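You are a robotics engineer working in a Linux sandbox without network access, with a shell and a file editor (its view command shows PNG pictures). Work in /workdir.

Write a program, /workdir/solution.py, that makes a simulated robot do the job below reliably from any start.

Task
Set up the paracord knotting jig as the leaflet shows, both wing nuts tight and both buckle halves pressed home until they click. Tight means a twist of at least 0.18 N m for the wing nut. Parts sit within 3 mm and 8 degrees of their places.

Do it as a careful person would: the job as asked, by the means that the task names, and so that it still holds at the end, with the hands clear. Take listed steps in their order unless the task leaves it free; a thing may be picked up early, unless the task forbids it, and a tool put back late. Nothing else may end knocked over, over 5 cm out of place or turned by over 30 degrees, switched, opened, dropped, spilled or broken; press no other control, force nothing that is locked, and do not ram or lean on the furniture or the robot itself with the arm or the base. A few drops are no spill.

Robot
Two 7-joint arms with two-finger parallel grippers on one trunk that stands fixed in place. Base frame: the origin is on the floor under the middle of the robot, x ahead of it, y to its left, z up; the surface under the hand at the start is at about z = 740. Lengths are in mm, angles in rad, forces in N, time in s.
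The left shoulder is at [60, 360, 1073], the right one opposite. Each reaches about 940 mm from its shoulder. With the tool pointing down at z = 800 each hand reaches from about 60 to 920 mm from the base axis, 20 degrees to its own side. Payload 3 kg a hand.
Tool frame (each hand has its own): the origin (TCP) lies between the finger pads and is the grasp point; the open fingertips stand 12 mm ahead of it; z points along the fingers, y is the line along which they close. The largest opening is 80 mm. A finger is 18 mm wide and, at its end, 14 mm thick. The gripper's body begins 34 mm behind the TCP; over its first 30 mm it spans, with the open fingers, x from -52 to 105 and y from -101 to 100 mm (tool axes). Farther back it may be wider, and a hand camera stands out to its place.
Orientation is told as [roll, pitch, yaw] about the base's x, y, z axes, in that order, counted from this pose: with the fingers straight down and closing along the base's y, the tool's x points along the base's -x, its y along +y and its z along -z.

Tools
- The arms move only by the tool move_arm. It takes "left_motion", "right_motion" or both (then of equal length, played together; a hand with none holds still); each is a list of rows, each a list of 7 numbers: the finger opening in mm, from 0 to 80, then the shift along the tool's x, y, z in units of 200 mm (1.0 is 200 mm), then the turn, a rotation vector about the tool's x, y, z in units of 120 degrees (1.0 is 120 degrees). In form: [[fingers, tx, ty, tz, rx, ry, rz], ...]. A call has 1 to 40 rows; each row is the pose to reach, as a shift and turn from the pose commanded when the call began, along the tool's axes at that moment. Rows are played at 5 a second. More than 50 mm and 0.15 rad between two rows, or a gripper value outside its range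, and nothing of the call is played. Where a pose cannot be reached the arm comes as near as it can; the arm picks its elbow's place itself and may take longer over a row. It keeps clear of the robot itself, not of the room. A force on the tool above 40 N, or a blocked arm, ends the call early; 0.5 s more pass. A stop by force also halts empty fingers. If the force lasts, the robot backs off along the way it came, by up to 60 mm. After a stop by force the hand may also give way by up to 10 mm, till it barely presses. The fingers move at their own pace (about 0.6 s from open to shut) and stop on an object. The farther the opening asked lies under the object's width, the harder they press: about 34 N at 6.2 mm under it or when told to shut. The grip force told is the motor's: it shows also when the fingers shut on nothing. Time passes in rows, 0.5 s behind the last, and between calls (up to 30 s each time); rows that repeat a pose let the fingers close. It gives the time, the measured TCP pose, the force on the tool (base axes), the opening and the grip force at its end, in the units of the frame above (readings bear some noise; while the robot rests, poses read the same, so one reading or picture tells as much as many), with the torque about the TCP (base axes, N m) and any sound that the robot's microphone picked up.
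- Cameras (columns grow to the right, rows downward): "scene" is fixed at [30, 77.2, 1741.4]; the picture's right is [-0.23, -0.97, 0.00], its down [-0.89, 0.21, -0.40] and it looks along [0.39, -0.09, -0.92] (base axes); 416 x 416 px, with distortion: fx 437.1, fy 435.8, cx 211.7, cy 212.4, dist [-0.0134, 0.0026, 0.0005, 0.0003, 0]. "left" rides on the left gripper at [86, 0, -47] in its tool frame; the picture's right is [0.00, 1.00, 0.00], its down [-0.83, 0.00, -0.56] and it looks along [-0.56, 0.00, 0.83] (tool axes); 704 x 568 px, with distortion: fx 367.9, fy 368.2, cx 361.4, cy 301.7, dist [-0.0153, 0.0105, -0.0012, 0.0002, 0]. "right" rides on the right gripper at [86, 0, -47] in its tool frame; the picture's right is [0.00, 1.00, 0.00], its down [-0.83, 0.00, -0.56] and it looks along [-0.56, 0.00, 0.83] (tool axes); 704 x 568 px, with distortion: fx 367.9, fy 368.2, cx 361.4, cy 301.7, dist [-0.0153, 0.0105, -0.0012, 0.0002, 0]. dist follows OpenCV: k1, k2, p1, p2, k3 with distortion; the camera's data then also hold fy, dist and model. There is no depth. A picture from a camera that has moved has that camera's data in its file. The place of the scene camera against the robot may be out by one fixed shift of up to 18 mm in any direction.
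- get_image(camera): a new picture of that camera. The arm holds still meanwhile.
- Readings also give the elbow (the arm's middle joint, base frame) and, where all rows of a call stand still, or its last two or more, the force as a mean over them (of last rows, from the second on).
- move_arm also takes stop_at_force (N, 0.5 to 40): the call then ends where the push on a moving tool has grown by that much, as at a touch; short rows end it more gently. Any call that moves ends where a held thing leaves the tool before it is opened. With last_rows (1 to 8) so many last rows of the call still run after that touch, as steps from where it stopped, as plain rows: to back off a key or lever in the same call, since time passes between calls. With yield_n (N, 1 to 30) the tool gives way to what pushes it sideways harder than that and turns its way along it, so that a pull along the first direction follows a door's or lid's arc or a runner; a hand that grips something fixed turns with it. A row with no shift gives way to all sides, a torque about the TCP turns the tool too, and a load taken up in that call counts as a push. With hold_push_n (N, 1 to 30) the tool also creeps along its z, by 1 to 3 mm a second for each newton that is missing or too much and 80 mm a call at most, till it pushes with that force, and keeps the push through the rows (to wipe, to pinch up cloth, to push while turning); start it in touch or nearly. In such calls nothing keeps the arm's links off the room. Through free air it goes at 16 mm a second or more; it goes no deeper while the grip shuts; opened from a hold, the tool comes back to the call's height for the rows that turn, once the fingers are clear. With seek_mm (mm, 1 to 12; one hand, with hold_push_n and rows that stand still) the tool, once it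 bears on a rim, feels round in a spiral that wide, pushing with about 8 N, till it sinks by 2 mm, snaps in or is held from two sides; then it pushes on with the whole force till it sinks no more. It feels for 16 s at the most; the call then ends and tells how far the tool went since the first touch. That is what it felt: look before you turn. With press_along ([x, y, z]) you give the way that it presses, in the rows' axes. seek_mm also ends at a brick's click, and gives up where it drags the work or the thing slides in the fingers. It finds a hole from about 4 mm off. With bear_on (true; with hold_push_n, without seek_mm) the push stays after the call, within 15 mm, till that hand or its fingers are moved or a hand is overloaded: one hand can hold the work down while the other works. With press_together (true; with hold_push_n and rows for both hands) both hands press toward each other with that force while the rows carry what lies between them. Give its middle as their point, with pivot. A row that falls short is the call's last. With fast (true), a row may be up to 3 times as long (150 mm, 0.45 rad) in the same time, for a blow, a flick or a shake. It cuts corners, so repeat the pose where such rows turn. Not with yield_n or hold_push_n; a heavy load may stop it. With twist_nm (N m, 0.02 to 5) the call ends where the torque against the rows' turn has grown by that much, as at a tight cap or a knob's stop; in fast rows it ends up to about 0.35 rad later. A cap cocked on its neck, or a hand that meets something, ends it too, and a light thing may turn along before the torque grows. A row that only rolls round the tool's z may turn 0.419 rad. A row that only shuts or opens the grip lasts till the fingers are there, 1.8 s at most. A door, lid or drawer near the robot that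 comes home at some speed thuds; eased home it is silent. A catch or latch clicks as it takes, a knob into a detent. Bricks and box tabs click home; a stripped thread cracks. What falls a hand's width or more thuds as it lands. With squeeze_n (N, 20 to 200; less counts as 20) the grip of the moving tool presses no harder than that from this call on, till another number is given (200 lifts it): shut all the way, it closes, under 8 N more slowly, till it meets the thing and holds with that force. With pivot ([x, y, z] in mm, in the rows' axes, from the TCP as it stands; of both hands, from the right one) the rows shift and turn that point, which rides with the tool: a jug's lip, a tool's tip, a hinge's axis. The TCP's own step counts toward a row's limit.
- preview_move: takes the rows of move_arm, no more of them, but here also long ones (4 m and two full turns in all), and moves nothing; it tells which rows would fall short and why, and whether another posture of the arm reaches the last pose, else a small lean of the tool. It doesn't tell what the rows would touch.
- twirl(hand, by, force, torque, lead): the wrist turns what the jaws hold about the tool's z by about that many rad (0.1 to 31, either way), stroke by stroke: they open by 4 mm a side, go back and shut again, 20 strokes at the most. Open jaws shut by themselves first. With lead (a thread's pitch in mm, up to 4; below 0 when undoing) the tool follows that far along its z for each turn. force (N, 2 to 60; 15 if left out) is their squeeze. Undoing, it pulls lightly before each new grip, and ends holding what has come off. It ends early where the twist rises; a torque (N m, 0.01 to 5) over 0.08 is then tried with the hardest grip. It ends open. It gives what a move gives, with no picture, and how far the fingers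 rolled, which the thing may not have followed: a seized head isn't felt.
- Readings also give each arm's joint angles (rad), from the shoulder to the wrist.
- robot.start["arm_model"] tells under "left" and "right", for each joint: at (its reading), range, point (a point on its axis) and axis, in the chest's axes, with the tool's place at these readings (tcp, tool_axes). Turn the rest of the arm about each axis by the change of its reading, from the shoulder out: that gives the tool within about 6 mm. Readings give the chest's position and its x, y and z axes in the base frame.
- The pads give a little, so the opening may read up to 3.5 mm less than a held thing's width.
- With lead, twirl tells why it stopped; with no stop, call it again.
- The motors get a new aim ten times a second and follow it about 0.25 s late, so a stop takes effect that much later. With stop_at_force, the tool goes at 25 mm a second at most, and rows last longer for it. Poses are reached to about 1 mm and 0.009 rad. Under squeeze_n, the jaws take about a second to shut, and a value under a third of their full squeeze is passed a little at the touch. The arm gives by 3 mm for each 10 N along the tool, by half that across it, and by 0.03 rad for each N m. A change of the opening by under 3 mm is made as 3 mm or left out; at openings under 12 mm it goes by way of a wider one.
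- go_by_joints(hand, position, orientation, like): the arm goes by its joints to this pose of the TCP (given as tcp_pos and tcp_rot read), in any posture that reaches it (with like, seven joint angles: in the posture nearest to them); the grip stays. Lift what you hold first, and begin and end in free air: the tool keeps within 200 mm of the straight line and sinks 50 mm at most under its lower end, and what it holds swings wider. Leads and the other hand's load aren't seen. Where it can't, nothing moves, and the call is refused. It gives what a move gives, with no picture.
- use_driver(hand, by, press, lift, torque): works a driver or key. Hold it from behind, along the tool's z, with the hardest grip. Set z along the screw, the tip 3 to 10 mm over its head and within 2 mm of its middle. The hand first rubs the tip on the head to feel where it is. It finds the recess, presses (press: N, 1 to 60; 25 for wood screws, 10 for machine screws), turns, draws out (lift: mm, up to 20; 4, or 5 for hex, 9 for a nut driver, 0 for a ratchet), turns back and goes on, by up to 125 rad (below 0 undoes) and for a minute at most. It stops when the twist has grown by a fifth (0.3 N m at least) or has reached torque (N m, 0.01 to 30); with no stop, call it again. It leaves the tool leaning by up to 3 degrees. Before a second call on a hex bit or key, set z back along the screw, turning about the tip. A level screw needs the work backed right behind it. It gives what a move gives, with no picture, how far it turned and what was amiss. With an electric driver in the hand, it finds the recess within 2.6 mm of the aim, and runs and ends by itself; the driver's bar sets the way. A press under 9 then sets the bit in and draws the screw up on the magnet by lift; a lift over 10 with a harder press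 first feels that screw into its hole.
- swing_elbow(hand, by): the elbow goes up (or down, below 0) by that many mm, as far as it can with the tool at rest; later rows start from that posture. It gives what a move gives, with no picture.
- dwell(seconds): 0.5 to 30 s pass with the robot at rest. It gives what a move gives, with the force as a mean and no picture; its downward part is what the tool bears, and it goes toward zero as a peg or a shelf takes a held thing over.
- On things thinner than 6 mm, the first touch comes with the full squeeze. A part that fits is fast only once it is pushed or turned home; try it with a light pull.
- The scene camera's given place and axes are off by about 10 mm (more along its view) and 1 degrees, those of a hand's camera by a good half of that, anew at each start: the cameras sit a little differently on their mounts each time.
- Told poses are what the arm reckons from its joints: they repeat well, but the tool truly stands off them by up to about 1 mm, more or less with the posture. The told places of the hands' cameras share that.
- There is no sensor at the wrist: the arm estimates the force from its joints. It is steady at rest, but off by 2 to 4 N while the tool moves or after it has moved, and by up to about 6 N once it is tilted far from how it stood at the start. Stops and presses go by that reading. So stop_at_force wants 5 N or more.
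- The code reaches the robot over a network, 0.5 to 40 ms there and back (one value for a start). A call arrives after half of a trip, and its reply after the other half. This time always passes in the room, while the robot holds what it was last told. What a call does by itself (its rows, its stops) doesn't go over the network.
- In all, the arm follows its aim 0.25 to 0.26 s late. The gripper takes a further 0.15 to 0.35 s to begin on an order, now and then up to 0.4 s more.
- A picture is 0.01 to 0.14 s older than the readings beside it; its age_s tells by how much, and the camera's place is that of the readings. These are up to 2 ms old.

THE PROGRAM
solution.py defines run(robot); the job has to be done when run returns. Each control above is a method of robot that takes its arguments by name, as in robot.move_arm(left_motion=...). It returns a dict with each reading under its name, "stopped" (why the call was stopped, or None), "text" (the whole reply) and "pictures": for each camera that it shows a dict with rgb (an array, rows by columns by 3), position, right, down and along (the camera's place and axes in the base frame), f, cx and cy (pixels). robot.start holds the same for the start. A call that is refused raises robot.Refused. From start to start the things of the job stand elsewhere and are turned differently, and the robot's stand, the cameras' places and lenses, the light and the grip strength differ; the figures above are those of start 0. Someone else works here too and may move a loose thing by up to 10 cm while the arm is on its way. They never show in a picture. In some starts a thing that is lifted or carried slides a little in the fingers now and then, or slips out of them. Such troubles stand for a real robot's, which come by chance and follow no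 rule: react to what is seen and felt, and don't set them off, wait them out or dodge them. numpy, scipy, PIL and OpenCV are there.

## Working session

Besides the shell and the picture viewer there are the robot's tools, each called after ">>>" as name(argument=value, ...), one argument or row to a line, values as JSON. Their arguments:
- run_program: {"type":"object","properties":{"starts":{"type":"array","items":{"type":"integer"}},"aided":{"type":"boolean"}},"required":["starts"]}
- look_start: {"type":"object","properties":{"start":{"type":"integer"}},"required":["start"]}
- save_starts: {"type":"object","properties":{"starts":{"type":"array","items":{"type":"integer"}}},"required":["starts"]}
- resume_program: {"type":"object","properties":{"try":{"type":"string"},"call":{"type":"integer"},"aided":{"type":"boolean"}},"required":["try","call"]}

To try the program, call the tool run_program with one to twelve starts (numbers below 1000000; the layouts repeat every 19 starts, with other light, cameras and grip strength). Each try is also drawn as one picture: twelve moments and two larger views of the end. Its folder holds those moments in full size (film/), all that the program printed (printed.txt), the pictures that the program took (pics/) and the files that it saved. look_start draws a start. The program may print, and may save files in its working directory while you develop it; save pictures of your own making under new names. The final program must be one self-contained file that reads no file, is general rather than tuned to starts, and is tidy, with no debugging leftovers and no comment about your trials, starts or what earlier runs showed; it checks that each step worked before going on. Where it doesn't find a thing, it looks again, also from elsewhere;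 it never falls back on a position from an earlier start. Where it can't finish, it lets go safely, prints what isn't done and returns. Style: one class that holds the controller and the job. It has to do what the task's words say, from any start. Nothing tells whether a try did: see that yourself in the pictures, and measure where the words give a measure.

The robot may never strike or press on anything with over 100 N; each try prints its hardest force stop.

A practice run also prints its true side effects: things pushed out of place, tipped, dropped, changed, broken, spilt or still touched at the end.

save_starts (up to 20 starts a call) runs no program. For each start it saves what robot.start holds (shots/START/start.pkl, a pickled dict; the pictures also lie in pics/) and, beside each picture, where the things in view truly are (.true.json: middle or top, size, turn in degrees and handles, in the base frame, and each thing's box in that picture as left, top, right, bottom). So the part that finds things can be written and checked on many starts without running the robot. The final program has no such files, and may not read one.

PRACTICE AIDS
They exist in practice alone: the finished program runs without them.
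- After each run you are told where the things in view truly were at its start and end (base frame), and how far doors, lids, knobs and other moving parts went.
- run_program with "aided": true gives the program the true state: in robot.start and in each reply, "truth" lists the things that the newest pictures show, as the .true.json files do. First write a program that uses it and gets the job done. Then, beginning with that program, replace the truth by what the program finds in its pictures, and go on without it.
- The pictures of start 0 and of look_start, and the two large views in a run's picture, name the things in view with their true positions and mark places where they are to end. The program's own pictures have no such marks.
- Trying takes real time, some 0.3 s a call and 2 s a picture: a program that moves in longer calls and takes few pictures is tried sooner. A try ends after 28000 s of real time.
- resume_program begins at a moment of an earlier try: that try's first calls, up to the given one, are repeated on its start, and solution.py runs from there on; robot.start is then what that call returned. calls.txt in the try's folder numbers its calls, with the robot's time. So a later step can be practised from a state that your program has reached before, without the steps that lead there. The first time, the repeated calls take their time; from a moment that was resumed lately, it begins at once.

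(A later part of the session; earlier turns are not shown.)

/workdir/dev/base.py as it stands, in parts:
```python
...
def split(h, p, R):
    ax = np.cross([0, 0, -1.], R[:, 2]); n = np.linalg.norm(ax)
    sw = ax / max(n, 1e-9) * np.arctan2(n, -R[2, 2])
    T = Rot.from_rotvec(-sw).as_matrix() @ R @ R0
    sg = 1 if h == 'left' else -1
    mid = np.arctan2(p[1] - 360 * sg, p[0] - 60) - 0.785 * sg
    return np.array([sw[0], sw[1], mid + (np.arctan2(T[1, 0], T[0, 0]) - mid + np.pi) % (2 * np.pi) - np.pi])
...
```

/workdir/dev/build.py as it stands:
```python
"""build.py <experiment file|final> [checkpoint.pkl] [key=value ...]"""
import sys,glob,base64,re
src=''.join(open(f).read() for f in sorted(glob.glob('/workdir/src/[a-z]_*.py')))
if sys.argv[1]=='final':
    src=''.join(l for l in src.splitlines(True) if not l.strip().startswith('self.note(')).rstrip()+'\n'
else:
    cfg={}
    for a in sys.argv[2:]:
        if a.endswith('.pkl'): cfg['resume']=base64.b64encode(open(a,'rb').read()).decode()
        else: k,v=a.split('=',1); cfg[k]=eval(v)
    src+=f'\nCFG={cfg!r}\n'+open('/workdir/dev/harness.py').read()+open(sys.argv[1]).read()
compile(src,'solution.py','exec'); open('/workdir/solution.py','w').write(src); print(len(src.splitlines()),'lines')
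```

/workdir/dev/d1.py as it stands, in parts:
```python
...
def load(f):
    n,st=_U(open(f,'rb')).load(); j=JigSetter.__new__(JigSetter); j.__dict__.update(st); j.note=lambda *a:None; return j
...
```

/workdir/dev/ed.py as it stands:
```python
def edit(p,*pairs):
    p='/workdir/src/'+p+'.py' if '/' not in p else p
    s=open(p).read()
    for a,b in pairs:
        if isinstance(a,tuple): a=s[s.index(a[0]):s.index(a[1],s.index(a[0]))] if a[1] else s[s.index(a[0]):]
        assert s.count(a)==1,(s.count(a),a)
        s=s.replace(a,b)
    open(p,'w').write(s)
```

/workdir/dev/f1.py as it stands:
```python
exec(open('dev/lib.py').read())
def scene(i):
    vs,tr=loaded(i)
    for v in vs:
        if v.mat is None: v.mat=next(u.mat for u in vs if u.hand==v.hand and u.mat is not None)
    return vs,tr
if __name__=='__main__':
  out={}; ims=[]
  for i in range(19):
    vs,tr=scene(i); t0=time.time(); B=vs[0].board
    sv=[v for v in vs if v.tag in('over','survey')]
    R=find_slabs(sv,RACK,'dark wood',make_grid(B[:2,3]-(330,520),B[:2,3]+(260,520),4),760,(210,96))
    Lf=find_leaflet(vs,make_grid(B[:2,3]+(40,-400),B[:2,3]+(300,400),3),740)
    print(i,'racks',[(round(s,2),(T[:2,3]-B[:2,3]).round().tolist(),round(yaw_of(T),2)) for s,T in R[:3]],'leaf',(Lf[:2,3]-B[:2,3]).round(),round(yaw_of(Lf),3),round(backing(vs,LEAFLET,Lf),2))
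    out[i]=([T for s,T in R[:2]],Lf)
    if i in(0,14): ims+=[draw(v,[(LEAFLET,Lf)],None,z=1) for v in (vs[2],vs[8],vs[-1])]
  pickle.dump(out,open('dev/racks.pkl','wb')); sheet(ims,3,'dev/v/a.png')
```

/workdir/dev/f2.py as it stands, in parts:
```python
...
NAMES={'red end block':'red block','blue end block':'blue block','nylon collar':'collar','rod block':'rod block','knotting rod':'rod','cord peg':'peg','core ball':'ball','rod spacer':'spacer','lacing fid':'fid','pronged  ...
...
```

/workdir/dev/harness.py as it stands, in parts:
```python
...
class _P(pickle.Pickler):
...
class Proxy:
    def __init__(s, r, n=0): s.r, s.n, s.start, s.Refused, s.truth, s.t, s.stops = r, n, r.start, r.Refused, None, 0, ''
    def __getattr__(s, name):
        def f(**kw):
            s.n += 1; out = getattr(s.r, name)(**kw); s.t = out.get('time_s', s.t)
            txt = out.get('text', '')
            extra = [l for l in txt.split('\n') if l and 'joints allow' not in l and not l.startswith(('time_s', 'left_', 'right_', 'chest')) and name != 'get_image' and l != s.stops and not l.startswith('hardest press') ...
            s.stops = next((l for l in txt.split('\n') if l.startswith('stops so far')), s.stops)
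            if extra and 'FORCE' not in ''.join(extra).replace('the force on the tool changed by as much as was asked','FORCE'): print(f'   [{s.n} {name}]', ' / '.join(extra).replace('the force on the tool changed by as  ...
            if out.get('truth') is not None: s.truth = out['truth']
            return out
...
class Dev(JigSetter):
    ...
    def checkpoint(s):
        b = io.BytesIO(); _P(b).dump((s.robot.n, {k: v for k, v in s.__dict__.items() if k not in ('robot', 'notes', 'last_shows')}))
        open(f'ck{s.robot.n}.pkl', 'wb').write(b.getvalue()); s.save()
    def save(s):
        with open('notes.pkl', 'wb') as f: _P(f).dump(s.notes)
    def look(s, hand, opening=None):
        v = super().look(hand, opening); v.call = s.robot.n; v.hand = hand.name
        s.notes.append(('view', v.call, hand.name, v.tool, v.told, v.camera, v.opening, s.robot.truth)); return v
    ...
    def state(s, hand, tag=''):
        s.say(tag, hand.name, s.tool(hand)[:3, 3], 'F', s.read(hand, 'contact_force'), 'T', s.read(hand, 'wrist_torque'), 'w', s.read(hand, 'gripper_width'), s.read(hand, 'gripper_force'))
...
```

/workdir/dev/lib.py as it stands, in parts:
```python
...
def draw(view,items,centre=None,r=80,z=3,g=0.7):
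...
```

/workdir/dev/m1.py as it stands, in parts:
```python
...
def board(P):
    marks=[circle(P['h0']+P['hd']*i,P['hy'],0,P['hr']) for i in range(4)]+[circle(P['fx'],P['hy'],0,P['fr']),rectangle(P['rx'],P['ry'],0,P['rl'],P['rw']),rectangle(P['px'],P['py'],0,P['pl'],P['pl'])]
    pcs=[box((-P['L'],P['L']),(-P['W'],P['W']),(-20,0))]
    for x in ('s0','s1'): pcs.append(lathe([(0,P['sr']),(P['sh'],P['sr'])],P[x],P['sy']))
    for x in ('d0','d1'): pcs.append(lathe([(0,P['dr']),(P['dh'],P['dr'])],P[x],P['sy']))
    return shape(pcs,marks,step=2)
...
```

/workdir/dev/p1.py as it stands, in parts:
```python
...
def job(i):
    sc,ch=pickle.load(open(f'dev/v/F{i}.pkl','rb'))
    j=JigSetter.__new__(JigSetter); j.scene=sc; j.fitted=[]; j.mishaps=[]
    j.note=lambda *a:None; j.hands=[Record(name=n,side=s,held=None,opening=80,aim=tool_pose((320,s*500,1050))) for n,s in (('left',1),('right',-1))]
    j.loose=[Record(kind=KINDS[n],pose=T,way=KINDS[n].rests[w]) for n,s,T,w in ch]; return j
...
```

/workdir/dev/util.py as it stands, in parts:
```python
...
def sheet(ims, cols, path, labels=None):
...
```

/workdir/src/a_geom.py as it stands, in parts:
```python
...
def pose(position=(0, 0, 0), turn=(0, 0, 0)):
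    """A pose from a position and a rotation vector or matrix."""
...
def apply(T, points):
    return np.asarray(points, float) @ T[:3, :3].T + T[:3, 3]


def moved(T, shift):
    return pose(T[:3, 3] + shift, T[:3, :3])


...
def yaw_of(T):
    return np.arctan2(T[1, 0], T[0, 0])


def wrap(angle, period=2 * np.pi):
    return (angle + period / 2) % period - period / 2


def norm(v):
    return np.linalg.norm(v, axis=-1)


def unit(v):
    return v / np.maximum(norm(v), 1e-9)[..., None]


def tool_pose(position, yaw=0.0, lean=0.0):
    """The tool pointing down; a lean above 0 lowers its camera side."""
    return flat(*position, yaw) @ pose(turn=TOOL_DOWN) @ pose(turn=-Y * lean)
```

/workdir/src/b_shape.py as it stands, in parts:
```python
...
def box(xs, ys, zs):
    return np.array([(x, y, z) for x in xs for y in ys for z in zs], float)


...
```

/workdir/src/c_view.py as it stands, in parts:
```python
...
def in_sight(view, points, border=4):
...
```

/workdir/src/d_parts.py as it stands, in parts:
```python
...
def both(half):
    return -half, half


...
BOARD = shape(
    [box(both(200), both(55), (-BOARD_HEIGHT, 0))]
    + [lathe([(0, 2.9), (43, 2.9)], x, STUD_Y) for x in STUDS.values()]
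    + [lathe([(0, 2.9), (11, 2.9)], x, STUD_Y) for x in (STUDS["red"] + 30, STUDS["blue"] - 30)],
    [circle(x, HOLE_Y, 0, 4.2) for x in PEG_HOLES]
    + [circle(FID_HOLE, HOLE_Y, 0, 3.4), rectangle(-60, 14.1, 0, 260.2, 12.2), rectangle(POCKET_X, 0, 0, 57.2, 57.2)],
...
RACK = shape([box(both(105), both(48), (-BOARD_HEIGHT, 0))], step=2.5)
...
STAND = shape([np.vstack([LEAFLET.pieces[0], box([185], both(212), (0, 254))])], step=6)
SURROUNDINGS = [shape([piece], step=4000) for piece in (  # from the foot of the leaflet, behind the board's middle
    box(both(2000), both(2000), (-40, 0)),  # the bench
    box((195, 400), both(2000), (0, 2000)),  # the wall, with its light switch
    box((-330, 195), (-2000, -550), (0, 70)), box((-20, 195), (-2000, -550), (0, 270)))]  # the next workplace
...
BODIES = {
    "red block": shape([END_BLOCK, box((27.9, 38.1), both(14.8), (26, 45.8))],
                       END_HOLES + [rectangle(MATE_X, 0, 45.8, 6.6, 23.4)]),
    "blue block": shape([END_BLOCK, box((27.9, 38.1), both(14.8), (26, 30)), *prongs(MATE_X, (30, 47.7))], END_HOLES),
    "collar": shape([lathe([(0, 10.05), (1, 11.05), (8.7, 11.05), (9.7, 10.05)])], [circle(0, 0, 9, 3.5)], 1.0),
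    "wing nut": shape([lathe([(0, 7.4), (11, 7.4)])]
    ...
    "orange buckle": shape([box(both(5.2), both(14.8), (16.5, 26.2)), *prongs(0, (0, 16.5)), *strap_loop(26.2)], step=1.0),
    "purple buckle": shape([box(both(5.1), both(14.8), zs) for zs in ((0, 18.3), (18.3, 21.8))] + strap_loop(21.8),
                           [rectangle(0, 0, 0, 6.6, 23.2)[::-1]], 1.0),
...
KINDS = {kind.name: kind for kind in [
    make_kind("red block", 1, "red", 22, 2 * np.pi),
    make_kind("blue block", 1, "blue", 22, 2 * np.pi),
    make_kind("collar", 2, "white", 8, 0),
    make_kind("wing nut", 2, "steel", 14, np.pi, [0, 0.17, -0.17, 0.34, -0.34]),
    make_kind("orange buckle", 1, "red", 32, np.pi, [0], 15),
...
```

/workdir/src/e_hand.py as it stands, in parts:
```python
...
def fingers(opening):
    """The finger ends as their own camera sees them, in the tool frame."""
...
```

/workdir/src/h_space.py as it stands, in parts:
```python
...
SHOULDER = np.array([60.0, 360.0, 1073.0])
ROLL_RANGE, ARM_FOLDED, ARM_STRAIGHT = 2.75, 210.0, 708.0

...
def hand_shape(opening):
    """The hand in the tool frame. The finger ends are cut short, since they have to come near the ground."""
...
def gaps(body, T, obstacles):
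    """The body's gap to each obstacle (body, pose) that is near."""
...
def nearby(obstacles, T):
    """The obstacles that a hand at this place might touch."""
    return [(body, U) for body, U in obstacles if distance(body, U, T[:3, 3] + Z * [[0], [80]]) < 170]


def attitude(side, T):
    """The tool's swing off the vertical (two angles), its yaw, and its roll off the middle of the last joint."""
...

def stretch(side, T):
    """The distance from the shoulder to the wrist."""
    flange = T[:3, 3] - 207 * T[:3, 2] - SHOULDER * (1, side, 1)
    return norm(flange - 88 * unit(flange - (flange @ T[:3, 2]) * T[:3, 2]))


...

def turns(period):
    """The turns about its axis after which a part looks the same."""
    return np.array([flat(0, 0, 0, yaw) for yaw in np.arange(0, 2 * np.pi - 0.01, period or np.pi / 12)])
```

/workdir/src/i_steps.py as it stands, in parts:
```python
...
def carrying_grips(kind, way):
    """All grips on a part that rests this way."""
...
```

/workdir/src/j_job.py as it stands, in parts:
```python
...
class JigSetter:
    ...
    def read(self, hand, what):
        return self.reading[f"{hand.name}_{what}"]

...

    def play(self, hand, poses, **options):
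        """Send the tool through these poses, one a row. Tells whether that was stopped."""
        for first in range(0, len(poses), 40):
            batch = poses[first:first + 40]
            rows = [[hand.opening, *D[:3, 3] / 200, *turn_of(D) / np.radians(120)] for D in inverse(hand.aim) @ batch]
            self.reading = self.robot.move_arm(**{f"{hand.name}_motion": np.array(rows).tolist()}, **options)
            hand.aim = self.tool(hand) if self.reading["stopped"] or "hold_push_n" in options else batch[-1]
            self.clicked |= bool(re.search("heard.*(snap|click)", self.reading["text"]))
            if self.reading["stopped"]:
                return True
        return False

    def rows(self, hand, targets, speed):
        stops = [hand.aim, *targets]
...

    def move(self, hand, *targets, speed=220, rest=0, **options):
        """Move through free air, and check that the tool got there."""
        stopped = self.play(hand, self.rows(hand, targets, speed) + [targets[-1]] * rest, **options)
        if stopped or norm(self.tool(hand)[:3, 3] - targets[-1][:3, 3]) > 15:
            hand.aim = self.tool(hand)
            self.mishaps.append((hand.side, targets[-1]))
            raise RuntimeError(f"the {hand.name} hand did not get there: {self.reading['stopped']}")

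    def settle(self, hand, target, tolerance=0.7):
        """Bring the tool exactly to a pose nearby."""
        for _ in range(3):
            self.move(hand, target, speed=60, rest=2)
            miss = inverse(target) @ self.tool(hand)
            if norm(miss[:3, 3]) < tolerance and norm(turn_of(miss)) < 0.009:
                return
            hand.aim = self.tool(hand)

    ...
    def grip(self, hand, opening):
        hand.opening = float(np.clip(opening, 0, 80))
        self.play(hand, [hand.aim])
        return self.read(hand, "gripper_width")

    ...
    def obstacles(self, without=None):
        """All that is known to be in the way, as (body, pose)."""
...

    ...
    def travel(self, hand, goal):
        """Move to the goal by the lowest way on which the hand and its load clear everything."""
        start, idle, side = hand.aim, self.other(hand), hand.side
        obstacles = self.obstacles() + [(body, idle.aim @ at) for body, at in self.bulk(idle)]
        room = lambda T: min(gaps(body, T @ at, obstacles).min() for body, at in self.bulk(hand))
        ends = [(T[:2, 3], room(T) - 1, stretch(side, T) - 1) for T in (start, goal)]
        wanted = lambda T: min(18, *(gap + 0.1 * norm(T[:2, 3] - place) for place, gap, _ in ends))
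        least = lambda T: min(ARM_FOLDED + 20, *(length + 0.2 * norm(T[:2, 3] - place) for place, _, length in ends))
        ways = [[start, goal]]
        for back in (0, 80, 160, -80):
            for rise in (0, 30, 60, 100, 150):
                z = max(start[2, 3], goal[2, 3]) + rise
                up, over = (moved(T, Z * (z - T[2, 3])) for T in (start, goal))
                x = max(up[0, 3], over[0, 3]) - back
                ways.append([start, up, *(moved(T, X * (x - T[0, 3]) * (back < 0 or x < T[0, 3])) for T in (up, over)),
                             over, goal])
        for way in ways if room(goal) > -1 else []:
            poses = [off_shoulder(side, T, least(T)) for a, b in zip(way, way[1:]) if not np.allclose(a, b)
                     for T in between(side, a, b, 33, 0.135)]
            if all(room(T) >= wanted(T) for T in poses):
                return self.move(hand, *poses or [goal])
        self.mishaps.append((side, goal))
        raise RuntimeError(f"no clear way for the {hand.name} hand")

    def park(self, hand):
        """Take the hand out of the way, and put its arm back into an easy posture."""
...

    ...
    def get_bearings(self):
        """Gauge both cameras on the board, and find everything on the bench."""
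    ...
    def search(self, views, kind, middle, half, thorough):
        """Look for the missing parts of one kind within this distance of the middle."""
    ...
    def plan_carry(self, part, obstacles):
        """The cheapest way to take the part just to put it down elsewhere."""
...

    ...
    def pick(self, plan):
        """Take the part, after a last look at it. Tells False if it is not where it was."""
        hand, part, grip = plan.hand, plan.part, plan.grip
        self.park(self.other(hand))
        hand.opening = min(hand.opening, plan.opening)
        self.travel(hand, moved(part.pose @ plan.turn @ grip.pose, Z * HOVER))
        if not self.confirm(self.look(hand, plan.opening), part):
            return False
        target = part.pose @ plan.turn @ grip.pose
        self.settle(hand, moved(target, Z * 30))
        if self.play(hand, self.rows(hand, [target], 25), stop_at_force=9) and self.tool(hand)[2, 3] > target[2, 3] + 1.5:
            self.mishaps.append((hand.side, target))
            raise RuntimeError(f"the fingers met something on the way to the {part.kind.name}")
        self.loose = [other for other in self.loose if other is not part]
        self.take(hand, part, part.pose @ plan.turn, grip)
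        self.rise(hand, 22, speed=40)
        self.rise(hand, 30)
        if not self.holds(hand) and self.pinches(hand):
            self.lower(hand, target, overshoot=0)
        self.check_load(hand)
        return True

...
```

```bash
cd /workdir && export OMP_NUM_THREADS=1 OPENBLAS_NUM_THREADS=1 && cat > /tmp/e.py <<'E'
exec(open('dev/ed.py').read())
edit('h_space',
("ROLL_RANGE, ARM_FOLDED, ARM_STRAIGHT = 2.75, 210.0, 708.0","UPPER_ARM, FOREARM = 326.6, 392.8\nROLL_RANGE, WRIST_BACK, ARM_FOLDED, ARM_STRAIGHT = 2.75, -0.45, 210.0, 708.0"),
(("def stretch(side, T):","def turns(period)"),'''def leeway(side, T):
    """How much nearer to the shoulder the wrist could come (mm) and how much farther, and the wrist's bend."""
    flange = T[:3, 3] - 207 * T[:3, 2] - SHOULDER * (1, side, 1)
    wrist = flange - 88 * unit(flange - (flange @ T[:3, 2]) * T[:3, 2])
    length = norm(wrist)
    corner = np.clip((FOREARM ** 2 + length ** 2 - UPPER_ARM ** 2) / (2 * FOREARM * length), -1, 1)
    bend = np.arccos(wrist @ T[:3, 2] / length) - np.arccos(corner) - 0.21
    return min(length - ARM_FOLDED, 200 * (bend - WRIST_BACK)), ARM_STRAIGHT - length, bend


def off_shoulder(side, T, least):
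    """The pose, moved outward till the arm has that much leeway to fold."""
    for _ in range(150):
        if leeway(side, T)[0] >= least:
            break
        T = moved(T, 2 * unit((T[:3, 3] - SHOULDER * (1, side, 1)) * (1, 1, 0)))
    return T


def strain(side, T):
    """How awkward the pose is for the arm on this side; infinite where it is out of reach."""
    (inward, outward, bend), roll, across = leeway(side, T), abs(attitude(side, T)[1]), max(0, -side * T[1, 3])
    if min(inward, outward) < 0 or roll > ROLL_RANGE or across > 340:
        return np.inf
    return 1.5 * np.exp(-outward / 25) + 1.5 * np.exp(-inward / 12) + 0.6 * np.exp(-bend / 0.3) \\
        + 0.6 * (roll / ROLL_RANGE) ** 4 + 4 * np.exp((roll - ROLL_RANGE) / 0.08) \\
        + 0.1 * abs(wrap(yaw_of(T) - np.pi)) + across / 500 + (across / 300) ** 4


'''))
edit('d_parts',("[box(both(5.1), both(14.8), zs)","[box(both(5.2), both(14.8), zs)"))
edit('j_job',("stretch(side, T) - 1)","leeway(side, T)[0] - 1)"),
("least = lambda T: min(ARM_FOLDED + 20, *(length + 0.2 * norm(T[:2, 3] - place) for place, _, length in ends))","least = lambda T: min(25, *(inward + 0.2 * norm(T[:2, 3] - place) for place, _, inward in ends))"))
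E
python /tmp/e.py && (python dev/p1.py 0 1 2 3 4 5 6 7 8 9 > /tmp/p_a.txt 2>&1 &  python dev/p1.py 10 11 12 13 14 15 16 17 18 > /tmp/p_b.txt 2>&1; wait; cat /tmp/p_a.txt /tmp/p_b.txt)
```

```text
0 red:r blu:r col:l col:r win:l+18>l win:l+18>>r+50>r ora:r+20 pur:r+35(10)>>l rod:r+35(9) bal:r-18 rod:l rod:l rod:l rod:l spa:r peg:r peg:l peg:l-18 peg:l fid:r 38
1 red:l blu:l col:l col:l win:l+35>l win:l+18>>r+35>l ora:r>>r+30 pur:r>>l rod:r bal:r rod:l rod:l rod:l rod:l spa:l peg:l peg:l peg:l-18 peg:l-35 fid:l 36
2 red:r blu:r>>r col:l col:r win:r+50>l+50>l win:r ora:r+35>>l+30 pur:r>>r rod:r bal:r rod:l rod:l rod:l rod:l spa:r peg:l peg:l peg:l-18 peg:l fid:r 35
3 red:l>>r blu:r col:l col:l win:r+35>l win:l+18>>r+18>r ora:r>>r+30 pur:r rod:r bal:r rod:r rod:r rod:r rod:r+18 spa:r peg:r peg:l peg:l-18 peg:l fid:r 36
4 red:l-18 blu:r col:l col:r win:r+18(8)>l win:l>>r+18>r ora:r+30 pur:r rod:r bal:r rod:l rod:l rod:l rod:l spa:r peg:l peg:l peg:l-18 peg:l fid:r 42
5 red:r>>r blu:l col:l col:r win:l+50>r win:l-18>>l+50>l ora:r+30 pur:l rod:r+18 bal:r rod:l rod:l rod:l rod:l spa:r peg:l peg:l peg:l-35 peg:l+18(10) fid:r 39
6 red:l blu:l col:l col:l+18 win:r+35>l win:r+50>r ora:r+20 pur:r rod:r bal:r rod:l+18 rod:l+35 rod:l rod:l+18 spa:r peg:l peg:l peg:l-18 peg:l fid:r 24
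7 red:r blu:l col:r col:r win:r+35>r win:l-60>l ora:l+18>>l+30 pur:l rod:r bal:r rod:l rod:l rod:l rod:l spa:r peg:l peg:l peg:l-18 peg:l-35 fid:r 38
8 red:l-18 blu:l col:l col:l win:l+18>l win:l>>l+35>l ora:r>>r+30 pur:r rod:r bal:r-35(13) rod:l rod:l rod:l rod:l spa:r peg:l peg:l peg:l-18 peg:l fid:r 50
9 red:l blu:l>>r col:r col:r win:l+50>l win:r-44(10)>l ora:r-18>>r+30 pur:r>>r rod:l bal:l rod:l rod:l rod:l rod:FAIL the rod cannot be reached spa:r peg:l peg:r peg:l-35 peg:l(9) fid:r 35
10 red:l blu:r>>l col:l col:r win:r+35>l win:ln+50(8)>l ora:r>>r+30 pur:r rod:r bal:r rod:l rod:l rod:l rod:l spa:r peg:l peg:l peg:l-18 peg:l fid:r 34
11 red:r blu:r col:l col:r win:l+50>l win:l-18>>r+50>r ora:r-35>>r+30 pur:r rod:r bal:r rod:l rod:l rod:l rod:l spa:r peg:l peg:l peg:l-18 peg:l fid:r 37
12 red:l>>l blu:r col:r col:l win:r+35>l win:l+35>>r+35>r ora:r+30 pur:r rod:r bal:r rod:r rod:r+18 rod:l rod:r+18 spa:r peg:r peg:l peg:l-18 peg:l fid:r 36
13 red:r blu:l>>r col:l col:r win:r>>r+18>l win:r-52>>l+35>l ora:r+30 pur:r rod:l bal:l rod:l rod:l rod:l rod:l spa:r peg:l peg:r peg:r-18 peg:l fid:r 49
14 red:l blu:l col:r col:l win:l+35>r win:l>>r+35>l ora:l+30 pur:r>>r rod:l bal:l rod:l rod:l rod:l rod:l spa:l peg:l peg:l peg:l+18 peg:l+35 fid:r 45
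15 red:l blu:l col:r col:l win:r+50>r win:rn-44(15)>l ora:l+30 pur:r rod:l bal:l rod:l rod:l rod:l rod:l spa:r+18>>l peg:l peg:l-18 peg:l-18 peg:FAIL the peg cannot be reached fid:r 39
16 red:l blu:r col:l col:r win:r+50>l win:r>>l+35>r ora:r-70>>r+30 pur:l rod:r bal:r rod:l+18 rod:l+35 rod:l rod:l+18 spa:r peg:l peg:l peg:l-18 peg:l fid:r 27
17 red:r blu:l col:l col:r win:r>>r+35>l win:ln+35(8)>>r+35>r ora:r-18>>r+30 pur:r rod:r bal:r rod:l rod:l rod:l rod:l spa:r peg:l peg:l peg:l-18 peg:l-35 fid:r 36
18 red:r blu:l col:l col:l win:l+50>r win:r+50>l ora:r>>r+30 pur:r>>l rod:r bal:r rod:l rod:l rod:l rod:l spa:r peg:r peg:l peg:l-35 peg:l fid:r 36
```

```bash
cd /workdir && export OMP_NUM_THREADS=1 OPENBLAS_NUM_THREADS=1 && cat > dev/p4.py <<'E'
exec(open('/workdir/dev/p1.py').read().rsplit("if __name__",1)[0])
def nm(b): return next((k for k,v in {**BODIES,'BOARD':BOARD,'RACK':RACK,'STAND':STAND,**dict(zip(('BENCH','WALL','TRAY','LEAF2'),SURROUNDINGS))}.items() if v is b),'hand')
for i,name in ((9,'rod'),(15,'peg')):
    j=job(i); print(i,'board',j.scene.board[:3,3].round(),'leaflet',j.scene.leaflet[:3,3].round(),round(yaw_of(j.scene.leaflet),2),[(T[:2,3].round(),round(yaw_of(T),2)) for T in j.scene.racks])
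    L=[p for p in j.loose if p.kind.name==name]; j.loose=[p for p in j.loose if p.kind.name in('peg','fid','spacer')[:3 if i==9 else 2] and p.kind.name!=name]
    for p in L:
        c=j.plan_carry(p,j.obstacles(p)); print(p.pose[:3,3].round(),p.way.upright,p.way.seat,round(c.cost,1))
        if c.cost>20:
            res=[]
            for h in j.hands:
              for g in carrying_grips(p.kind,p.way):
                for T in p.pose@turns(p.way.period):
                    tool=T@g.pose; s=max(strain(h.side,tool),strain(h.side,moved(tool,Z*70)))
                    gp=[(gaps(hand_shape(round(g.width+5)),tool,[o]).min(),nm(o[0])) for o in j.obstacles(p)]
                    res.append((min(gp),s<99,h.name,g.lean,g.place,round(attitude(h.side,tool)[0][2],2),np.round(leeway(h.side,tool),1)))
            for ok in (True,False): print(sorted([r for r in res if r[1]==ok],key=lambda r:-r[0][0])[:2])
E
python dev/p4.py; ls shots/9/pics shots/15/pics | head
```

```text
9 board [510.  25. 760.] leaflet [588.   8. 740.] -0.01 [(array([469., 322.]), np.float64(0.06)), (array([ 456., -245.]), np.float64(-3.13))]
[493. 347. 745.] True 15 0.5
[542. 350. 745.] True 15 0.5
[628. 213. 745.] False 0.0 inf
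shots/15/pics:
000_left.json
000_left.png
000_left.true.json
000_right.json
000_right.png
000_right.true.json
000_scene.json
000_scene.png
000_scene.true.jsonTraceback (most recent call last):
  File "/workdir/dev/p4.py", line 15, in <module>
    res.append((min(gp),s<99,h.name,g.lean,g.place,round(attitude(h.side,tool)[0][2],2),np.round(leeway(h.side,tool),1)))
                                           ^^^^^^^
AttributeError: 'types.SimpleNamespace' object has no attribute 'place'
```

```bash
cd /workdir && export OMP_NUM_THREADS=1 OPENBLAS_NUM_THREADS=1 && sed -i 's/g.lean,g.place,/g.lean,/' dev/p4.py && python dev/p4.py | cut -c1-420; cat dev/f2.py; ls -la dev/v/F9.pkl dev/v/F15.pkl
```

```text
9 board [510.  25. 760.] leaflet [588.   8. 740.] -0.01 [(array([469., 322.]), np.float64(0.06)), (array([ 456., -245.]), np.float64(-3.13))]
[493. 347. 745.] True 15 0.5
[542. 350. 745.] True 15 0.5
[628. 213. 745.] False 0.0 inf
[((np.float64(-30.130811200613458), 'STAND'), np.True_, 'right', -0.7, np.float64(3.13), array([170. ,  30.6,   0.4])), ((np.float64(-32.19123514407802), 'STAND'), np.True_, 'left', 0.52, np.float64(-0.01), array([ 31.7, 242.9,  -0.3]))]
[((np.float64(-30.130811200613458), 'STAND'), False, 'left', -0.7, np.float64(-3.15), array([-18.2, 248.8,  -0.5])), ((np.float64(-35.25049342016551), 'STAND'), False, 'right', 0.18, np.float64(-0.01), array([294.1, -10.6,   1. ]))]
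[496. 299. 745.] True 15 0.5
15 board [496.  90. 760.] leaflet [594. 146. 740.] -0.01 [(array([464., 424.]), np.float64(-3.13)), (array([ 435., -175.]), np.float64(3.14))]
[295. 484. 740.] True 0.0 1.5
[723. 413. 740.] True 0.0 inf
[((np.float64(-13.57792306808054), 'STAND'), np.True_, 'left', 0.52, np.float64(-0.79), array([126.8, 169. ,   0.2])), ((np.float64(-13.792130688115694), 'STAND'), np.True_, 'left', 0.52, np.float64(-0.79), array([128.8, 171.3,   0.2]))]
[((np.float64(-8.540680226865959), 'STAND'), False, 'left', -0.7, np.float64(2.36), array([109.6, 179.2,   0.1])), ((np.float64(-8.540680226865959), 'STAND'), False, 'right', -0.7, np.float64(2.36), array([ 368.4, -250.1,    1.4]))]
[334. 425. 740.] True 0.0 1.3
[374. 329. 740.] True 0.0 1.1
exec(open('dev/f1.py').read().split("if __name__")[0])
NAMES={'red end block':'red block','blue end block':'blue block','nylon collar':'collar','rod block':'rod block','knotting rod':'rod','cord peg':'peg','core ball':'ball','rod spacer':'spacer','lacing fid':'fid','pronged buckle':'orange buckle','socket buckle':'purple buckle','wing nut':'wing nut'}
ORDER=['red block','blue block','rod block','spacer','ball','collar','orange buckle','purple buckle','peg','fid','rod','wing nut']
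RL=pickle.load(open('dev/racks.pkl','rb'))
def survey(i):
    vs,tr=scene(i); B=vs[0].board; racks,Lf=RL[i]
    sv=[v for v in vs if v.tag in('over','survey')]
    for v in sv: v.blockers.append((LEAFLET,Lf))
    g=make_grid(B[:2,3]-(300,490),B[:2,3]+(290,470),2)
    M,half=find_mat(sv,make_grid(B[:2,3]-(450,650),B[:2,3]+(450,650),4),740)
    sc=Record(board=B,racks=racks,mat=M,mat_half=half,leaflet=Lf)
    region=inside(M,half+70,g.places)&~inside(Lf@pose((90,0,0)),(90,212),g.places)
    ch=[]
    for n in ORDER: ch+=find_parts(sv,KINDS[n],KINDS[n].count,g,sc,region,ch)
    return sv,tr,sc,ch
def mid(c): return apply(c.pose@inverse(c.way.pose),(0,0,c.way.size[2]/2-c.way.seat))
if __name__=='__main__':
  for i in map(int,sys.argv[1:]):
    t0=time.time(); sv,tr,sc,ch=survey(i); line=[]
    for n in KINDS:
        T=[np.array(t['centre']) for t in tr if NAMES.get(t['name'])==n]; out=[]; mine=[c for c in ch if c.kind.name==n]
        for c in mine:
            d=min([norm(t-mid(c)) for t in T],default=None)
            out.append(f"{int(c.score*100)}{'S' if c.way.seat else '' if c.way.upright else 'L'}{'' if d is None else '' if d<3 else 'x' if d>12 else '~'}")
        line.append(n[:3]+' '+','.join(out)+' MISSING'*(KINDS[n].count-len(mine)))
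    print(i,'|'.join(line),round(time.time()-t0),flush=True)
    pickle.dump((sc,[(c.kind.name,c.score,c.pose,[w is c.way for w in c.kind.rests].index(True)) for c in ch]),open(f'dev/v/F{i}.pkl','wb'))
-rw-r--r-- 1 agent agent 4954 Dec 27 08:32 dev/v/F15.pkl
-rw-r--r-- 1 agent agent 4954 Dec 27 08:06 dev/v/F9.pkl
```

```bash
cd /workdir && export OMP_NUM_THREADS=1 OPENBLAS_NUM_THREADS=1 && (python dev/f2.py 9 > /tmp/a9 2>&1 & python dev/f2.py 15 > /tmp/a15 2>&1; wait; cat /tmp/a9 /tmp/a15); cat > dev/t12.py <<'E'
exec(open('dev/f2.py').read().rsplit("if __name__",1)[0])
ims=[]
for i,n,k in ((9,'knotting rod','rod'),(15,'cord peg','peg')):
    vs,tr=scene(i); print(i,[np.round(t['centre']).tolist() for t in tr if t['name']==n])
    sc,ch=pickle.load(open(f'dev/v/F{i}.pkl','rb')); print([(round(s,2),T[:3,3].round().tolist(),w) for m,s,T,w in ch if m==k], sc.leaflet[:3,3])
    sv=[v for v in vs if v.tag in('survey','over') and in_sight(v,np.array([(628,213,745) if i==9 else (723,413,745)])).any()]
    v=min(sv,key=lambda v:norm(v.camera[:2,3]-((520,260) if i==9 else (560,400))))
    ims.append(draw(v,[(KINDS[m].body,T) for m,s,T,w in ch if m==k],None,z=1))
sheet(ims,2,'dev/v/a.png')
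E
python dev/t12.py
```

```text
9 red 81|blu 71|col 74,63|win 70L,58L|ora 66L|pur 60L|rod 77|bal 69|rod 68S,65S,59S,53S|spa 74|peg 75,70,62,58L|fid 75S 55
15 red 82|blu 73|col 77,72|win 68L,56L|ora 61L|pur 66L|rod 78|bal 66|rod 63S,62S,54S,48S|spa 73|peg 71,63,61,60|fid 60S 57
9 [[542.0, 351.0, 792.0], [545.0, 303.0, 792.0], [492.0, 347.0, 792.0], [495.0, 299.0, 792.0]]
[(np.float64(0.69), [493.0, 347.0, 745.0], 0), (np.float64(0.66), [545.0, 303.0, 745.0], 0), (np.float64(0.59), [496.0, 299.0, 745.0], 0), (np.float64(0.54), [542.0, 350.0, 745.0], 0)] [587.67   8.01 740.  ]
15 [[335.0, 425.0, 760.0], [296.0, 485.0, 760.0], [724.0, 413.0, 760.0], [374.0, 329.0, 760.0]]
[(np.float64(0.71), [295.0, 484.0, 740.0], 1), (np.float64(0.64), [723.0, 413.0, 740.0], 1), (np.float64(0.61), [334.0, 425.0, 740.0], 1), (np.float64(0.61), [374.0, 329.0, 740.0], 1)] [594.05 146.04 740.  ]
```

View /workdir/dev/v/a.png

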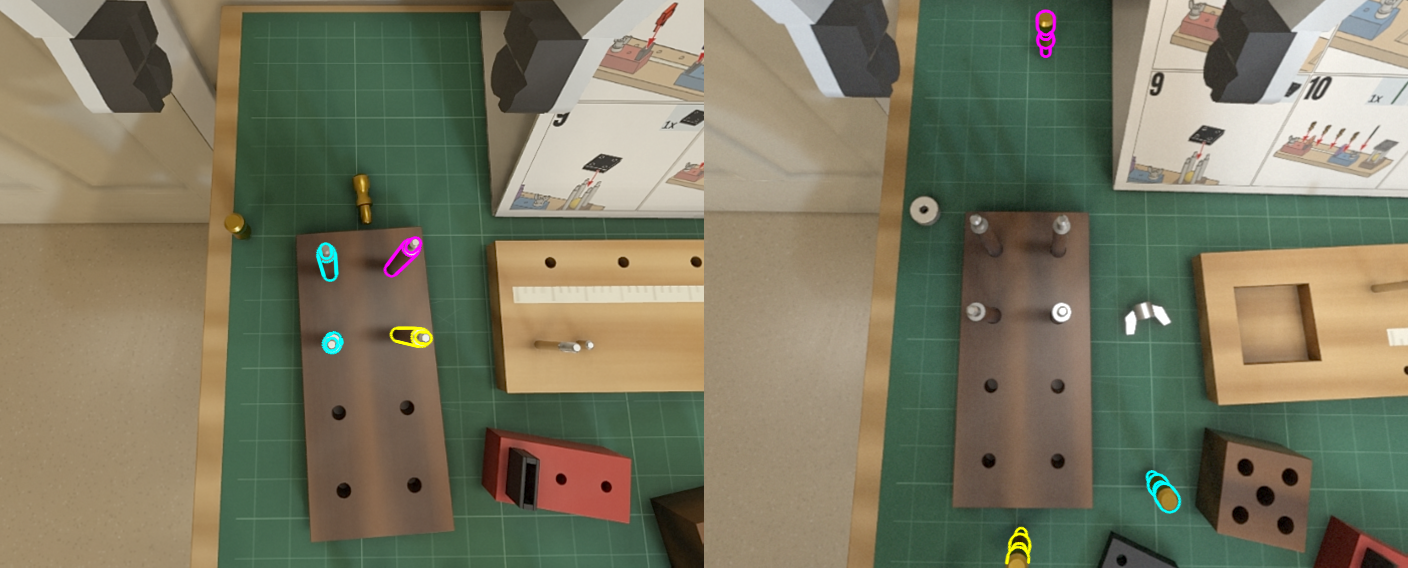

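```bash
cd /workdir && export OMP_NUM_THREADS=1 OPENBLAS_NUM_THREADS=1 && cat > dev/t13.py <<'E'
exec(open('dev/f2.py').read().rsplit("if __name__",1)[0])
names={}
for i in range(19):
    sc,ch=pickle.load(open(f'dev/v/F{i}.pkl','rb')); L=sc.leaflet[:2,3]
    tr=[t for f in glob.glob(f'shots/{i}/pics/*.true.json') for t in (lambda J:J if isinstance(J,list) else next(v for v in J.values() if isinstance(v,list)))(json.load(open(f)))]
    o={t['name']:t for t in tr if t['name'] not in NAMES}
    for n,t in o.items(): names.setdefault(n,[]).append((i,np.round(np.array(t.get('centre',t.get('top')))-(*L,0)).tolist(),t.get('size')))
    far=max((T[0,3]-L[0],n,round(T[1,3]-L[1])) for n,s,T,w in ch); print(i,round(far[0]),*far[1:],end='; ')
print()
for n,v in names.items(): print(n,len(v),v[:2])
vs,tr=scene(15); sc,ch=pickle.load(open('dev/v/F15.pkl','rb'))
ims=[cv2.imread('shots/15/pics/000_scene.png')]
ims[0]=cv2.resize(ims[0],(568,568)); ims.append(cv2.imread('shots/15/pics/000_left.png'))
v=[v for v in vs if v.tag=='over'][0]; ims.append(draw(v,[],None,z=1))
cv2.imwrite('dev/v/a.png',np.hstack(ims))
E
python dev/t13.py | cut -c1-700
```

```text
0 22 purple buckle -233; 1 104 collar 336; 2 63 orange buckle -253; 3 53 wing nut 268; 4 47 peg 291; 5 101 peg 304; 6 55 collar 267; 7 49 peg 336; 8 -1 orange buckle -286; 9 19 collar -274; 10 -68 peg 300; 11 71 peg 373; 12 83 orange buckle -345; 13 74 peg 267; 14 93 peg 263; 15 129 peg 267; 16 82 orange buckle -304; 17 9 peg 308; 18 24 wing nut 300; 
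jig board 19 [(0, [-87.0, -1.0, 772.0], [400.0, 110.0, 64.0]), (1, [-74.0, 9.0, 772.0], [400.0, 110.0, 64.0])]
```

View /workdir/dev/v/a.png

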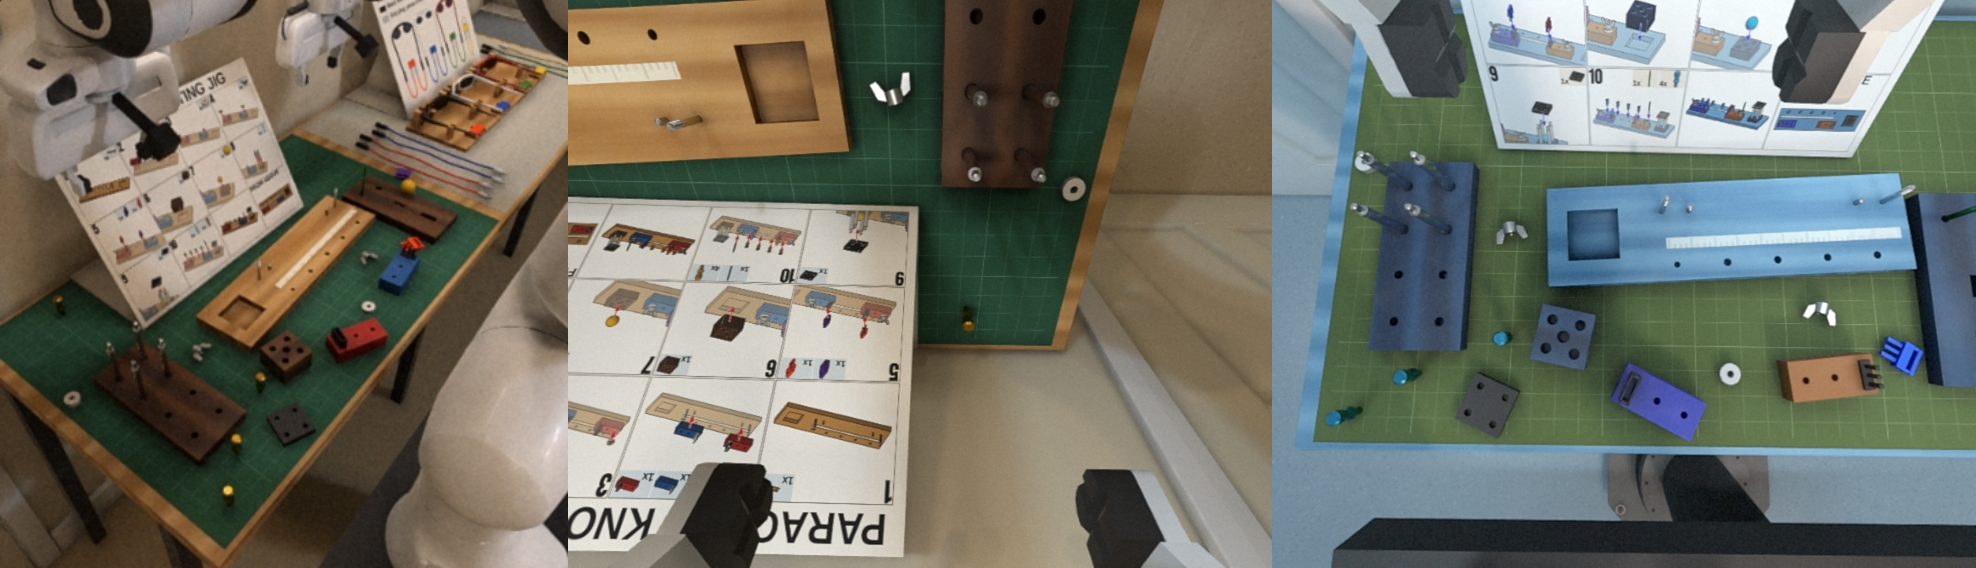

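```bash
cd /workdir && export OMP_NUM_THREADS=1 OPENBLAS_NUM_THREADS=1 && cat > /tmp/e.py <<'E'
exec(open('dev/ed.py').read())
edit('j_job',
("rows = [[hand.opening, *D[:3, 3] / 200,","rows = [[np.clip(hand.opening, 0, 80), *D[:3, 3] / 200,"),
("""            hand.aim = self.tool(hand) if self.reading["stopped"] or "hold_push_n" in options else batch[-1]
            self.clicked |= bool(re.search("heard.*(snap|click)", self.reading["text"]))
""","""            short = "out of reach" in self.reading["text"]
            hand.aim = self.tool(hand) if short or self.reading["stopped"] or "hold_push_n" in options else batch[-1]
            self.clicked |= bool(re.search("heard.*(snap|click)", self.reading["text"]))
            if short:
                raise self.mishap(hand, poses[-1], f"the {hand.name} arm is at the end of its reach")
"""),
("""    def play(self, hand, poses""",'''    def mishap(self, hand, T, what):
        """Remember that this pose gave trouble, so that later plans shun it. Gives the error to raise."""
        self.mishaps.append((hand.side, T))
        return RuntimeError(what)

    def play(self, hand, poses'''),
("""            self.mishaps.append((hand.side, targets[-1]))
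            raise RuntimeError(f"the {hand.name} hand did not get there: {self.reading['stopped']}")""",
"""            raise self.mishap(hand, targets[-1], f"the {hand.name} hand did not get there: {self.reading['stopped']}")"""),
("""        self.mishaps.append((side, goal))
        raise RuntimeError(f"no clear way for the {hand.name} hand")""","""        raise self.mishap(hand, goal, f"no clear way for the {hand.name} hand")"""),
("""            self.mishaps.append((hand.side, target))
            raise RuntimeError(f"the fingers met""","""            raise self.mishap(hand, target, f"the fingers met"""),
('''"""Bring the tool exactly to a pose nearby."""''','''"""Bring the tool gently and exactly to a pose nearby."""'''),
("self.move(hand, target, speed=60, rest=2)","self.move(hand, target, speed=25, rest=2, stop_at_force=12)"),
("hand.opening = float(np.clip(opening, 0, 80))","hand.opening = max(opening, 0.0)"),
)
edit('dev/harness.py',("            if out.get('truth') is not None","            if name!='get_image' and 'left_tcp_pos' in out: s.J.append((s.n,[[out[f'{h}_{k}'] for k in ('tcp_pos','tcp_rot','joint angles','contact_force')] for h in ('left','right')]))\n            if out.get('truth') is not None"),
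("r, n, r.start, r.Refused, None, 0, ''","r, n, r.start, r.Refused, None, 0, ''; s.J=[]"),
("_P(f).dump(s.notes)","_P(f).dump(s.notes+[('joints',0,s.robot.J)])"))
E
python /tmp/e.py; cat > dev/x7.py <<'E'
def experiment(j):
    j.get_bearings(); j.checkpoint(); L=j.scene.leaflet; print('leaflet',L[:3,3],yaw_of(L),'mat',j.scene.mat[:3,3],j.scene.mat_half)
    l,r=j.hands
    for h in (r,l):
        for y in (100,400):
            j.move(h,tool_pose((450,h.side*y+60,1150),0,1.0)); v=j.look(h,80); print('view',v.call)
        j.park(h)
    j.grip(l,0)
    for z in (900,790):
        T=tool_pose((L[0,3]+110,L[1,3]+340,z),np.pi,-1.0) if 0 else tool_pose((L[0,3]+130,L[1,3]+340,z+50),0,1.0)
        j.move(l,moved(T,(-150,0,100)),T)
        j.play(l,j.rows(l,[moved(T,X*130)],25),stop_at_force=7); j.state(l,'wall'); U=j.tool(l)
        print('tip',max(apply(U,np.vstack(fingers(0).pieces))[:,0])-L[0,3])
        j.move(l,T,moved(T,(-150,0,100)))
E
python dev/build.py dev/x7.py verbose=1
```

```text
1642 lines
```

>>> run_program(
  starts=[15],
)

```text
start 15: the program ran to its end; ended at 123 s after 67 calls; force stops 0; side effects: none; picture: runs/031_start15/film.png
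truly, at the start (base frame, mm): jig board middle [496.0, 89.0, 772.0], turned 94.0 degrees; red end block middle [313.0, 169.0, 763.0], turned 64.0 degrees; nylon collar middle [574.0, 509.0, 744.0], turned -80.0 degrees; blue end block middle [338.0, -9.0, 764.0], turned -84.0 degrees; nylon collar middle [339.0, 90.0, 744.0], turned -146.0 degrees; rod block middle [376.0, 266.0, 758.0], turned -101.0 degrees; knotting rod middle [539.0, 449.0, 792.0], turned -90.0 degrees; cord peg middle [335.0, 425.0, 760.0], turned 106.0 degrees; knotting rod middle [540.0, 401.0, 792.0], turned -90.0 degrees; cord peg middle [296.0, 485.0, 760.0], turned 131.0 degrees; knotting rod middle [489.0, 449.0, 792.0], turned -90.0 degrees; cord peg middle [724.0, 413.0, 760.0], turned 81.0 degrees; knotting rod middle [490.0, 401.0, 792.0], turned -90.0 degrees; cord peg middle [374.0, 329.0, 760.0], turned 161.0 degrees; core ball middle [442.0, -218.0, 774.0], turned 17.0 degrees; rod spacer middle [304.0, 347.0, 745.0], turned 157.0 degrees
truly, at the end (base frame, mm): jig board middle [496.0, 89.0, 772.0], turned 94.0 degrees; nylon collar middle [574.0, 509.0, 744.0], turned -80.0 degrees; knotting rod middle [539.0, 449.0, 792.0], turned -90.0 degrees; cord peg middle [335.0, 425.0, 760.0], turned 106.0 degrees; knotting rod middle [540.0, 401.0, 792.0], turned -90.0 degrees; cord peg middle [296.0, 485.0, 760.0], turned 131.0 degrees; knotting rod middle [489.0, 449.0, 792.0], turned -90.0 degrees; cord peg middle [724.0, 413.0, 760.0], turned 81.0 degrees; knotting rod middle [490.0, 401.0, 792.0], turned -90.0 degrees; cord peg middle [374.0, 329.0, 760.0], turned 161.0 degrees; core ball middle [442.0, -218.0, 774.0], turned 17.0 degrees; rod spacer middle [304.0,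 347.0, 745.0], turned 157.0 degrees; lacing fid middle [510.0, -153.0, 784.0], turned -90.0 degrees; wing nut middle [491.0, 333.0, 748.0], turned -74.0 degrees; hollow buckle middle [490.0, -288.0, 745.0], turned 102.0 degrees; rod holder middle [465.0, 424.0, 750.0], turned -90.0 degrees
   6    6.2 found 0.66 0.58 [594.04 148.3  740.  ]
  46   59.5 stock [496.  89.] 2 red79 blu72 rod79 spa73 bal60 col76 col70 ora64 pur66 peg71 peg68 peg66 peg64 fid80 rod60 rod59 rod53 rod50 win61 win59 MISSING []
leaflet [594.39 148.71 740.  ] -0.015741221401425653 mat [522.14 125.17 740.  ] [402. 256.]
view 49
view 52
view 57
view 60
  65  120.0 wall left [784.6 488.  950.2] F [0.5, -1.4, 1.9] T [-0.1, 0.25, 0.15] w 0.0 29.8
tip 202.4329992778271
   [67 move_arm] left hand out of reach, approached as far as the arm can: row 2 (row 2: joint 6 at its end (1 is at the shoulder); short by 31.0 mm and 0.0 rad)
CRASH Traceback (most recent call last):
  File "solution.py", line 1624, in run
    try: experiment(job)
         ~~~~~~~~~~^^^^^
  File "solution.py", line 1639, in experiment
    j.move(l,moved(T,(-150,0,100)),T)
    ~~~~~~^^^^^^^^^^^^^^^^^^^^^^^^^^^
  File "solution.py", line 932, in move
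    stopped = self.play(hand, self.rows(hand, targets, speed) + [targets[-1]] * rest, **options)
  File "solution.py", line 921, in play
    raise self.mishap(hand, poses[-1], f"the {hand.name} arm is at the end of its reach")
RuntimeError: the left arm is at the end of its reach
```

```bash
cd /workdir && python -c "
import cv2,glob,numpy as np
f=sorted(glob.glob('runs/031_start15/pics/*_[lr]*.png'),key=lambda f:int(f.split('/')[-1].split('_')[0]))[-4:]
cv2.imwrite('dev/v/a.png',cv2.resize(np.hstack([cv2.imread(x)[::-1,::-1] for x in f[::-1][:2]+f[:2]]),None,fx=.65,fy=.65))"
```

```text
(no output)
```

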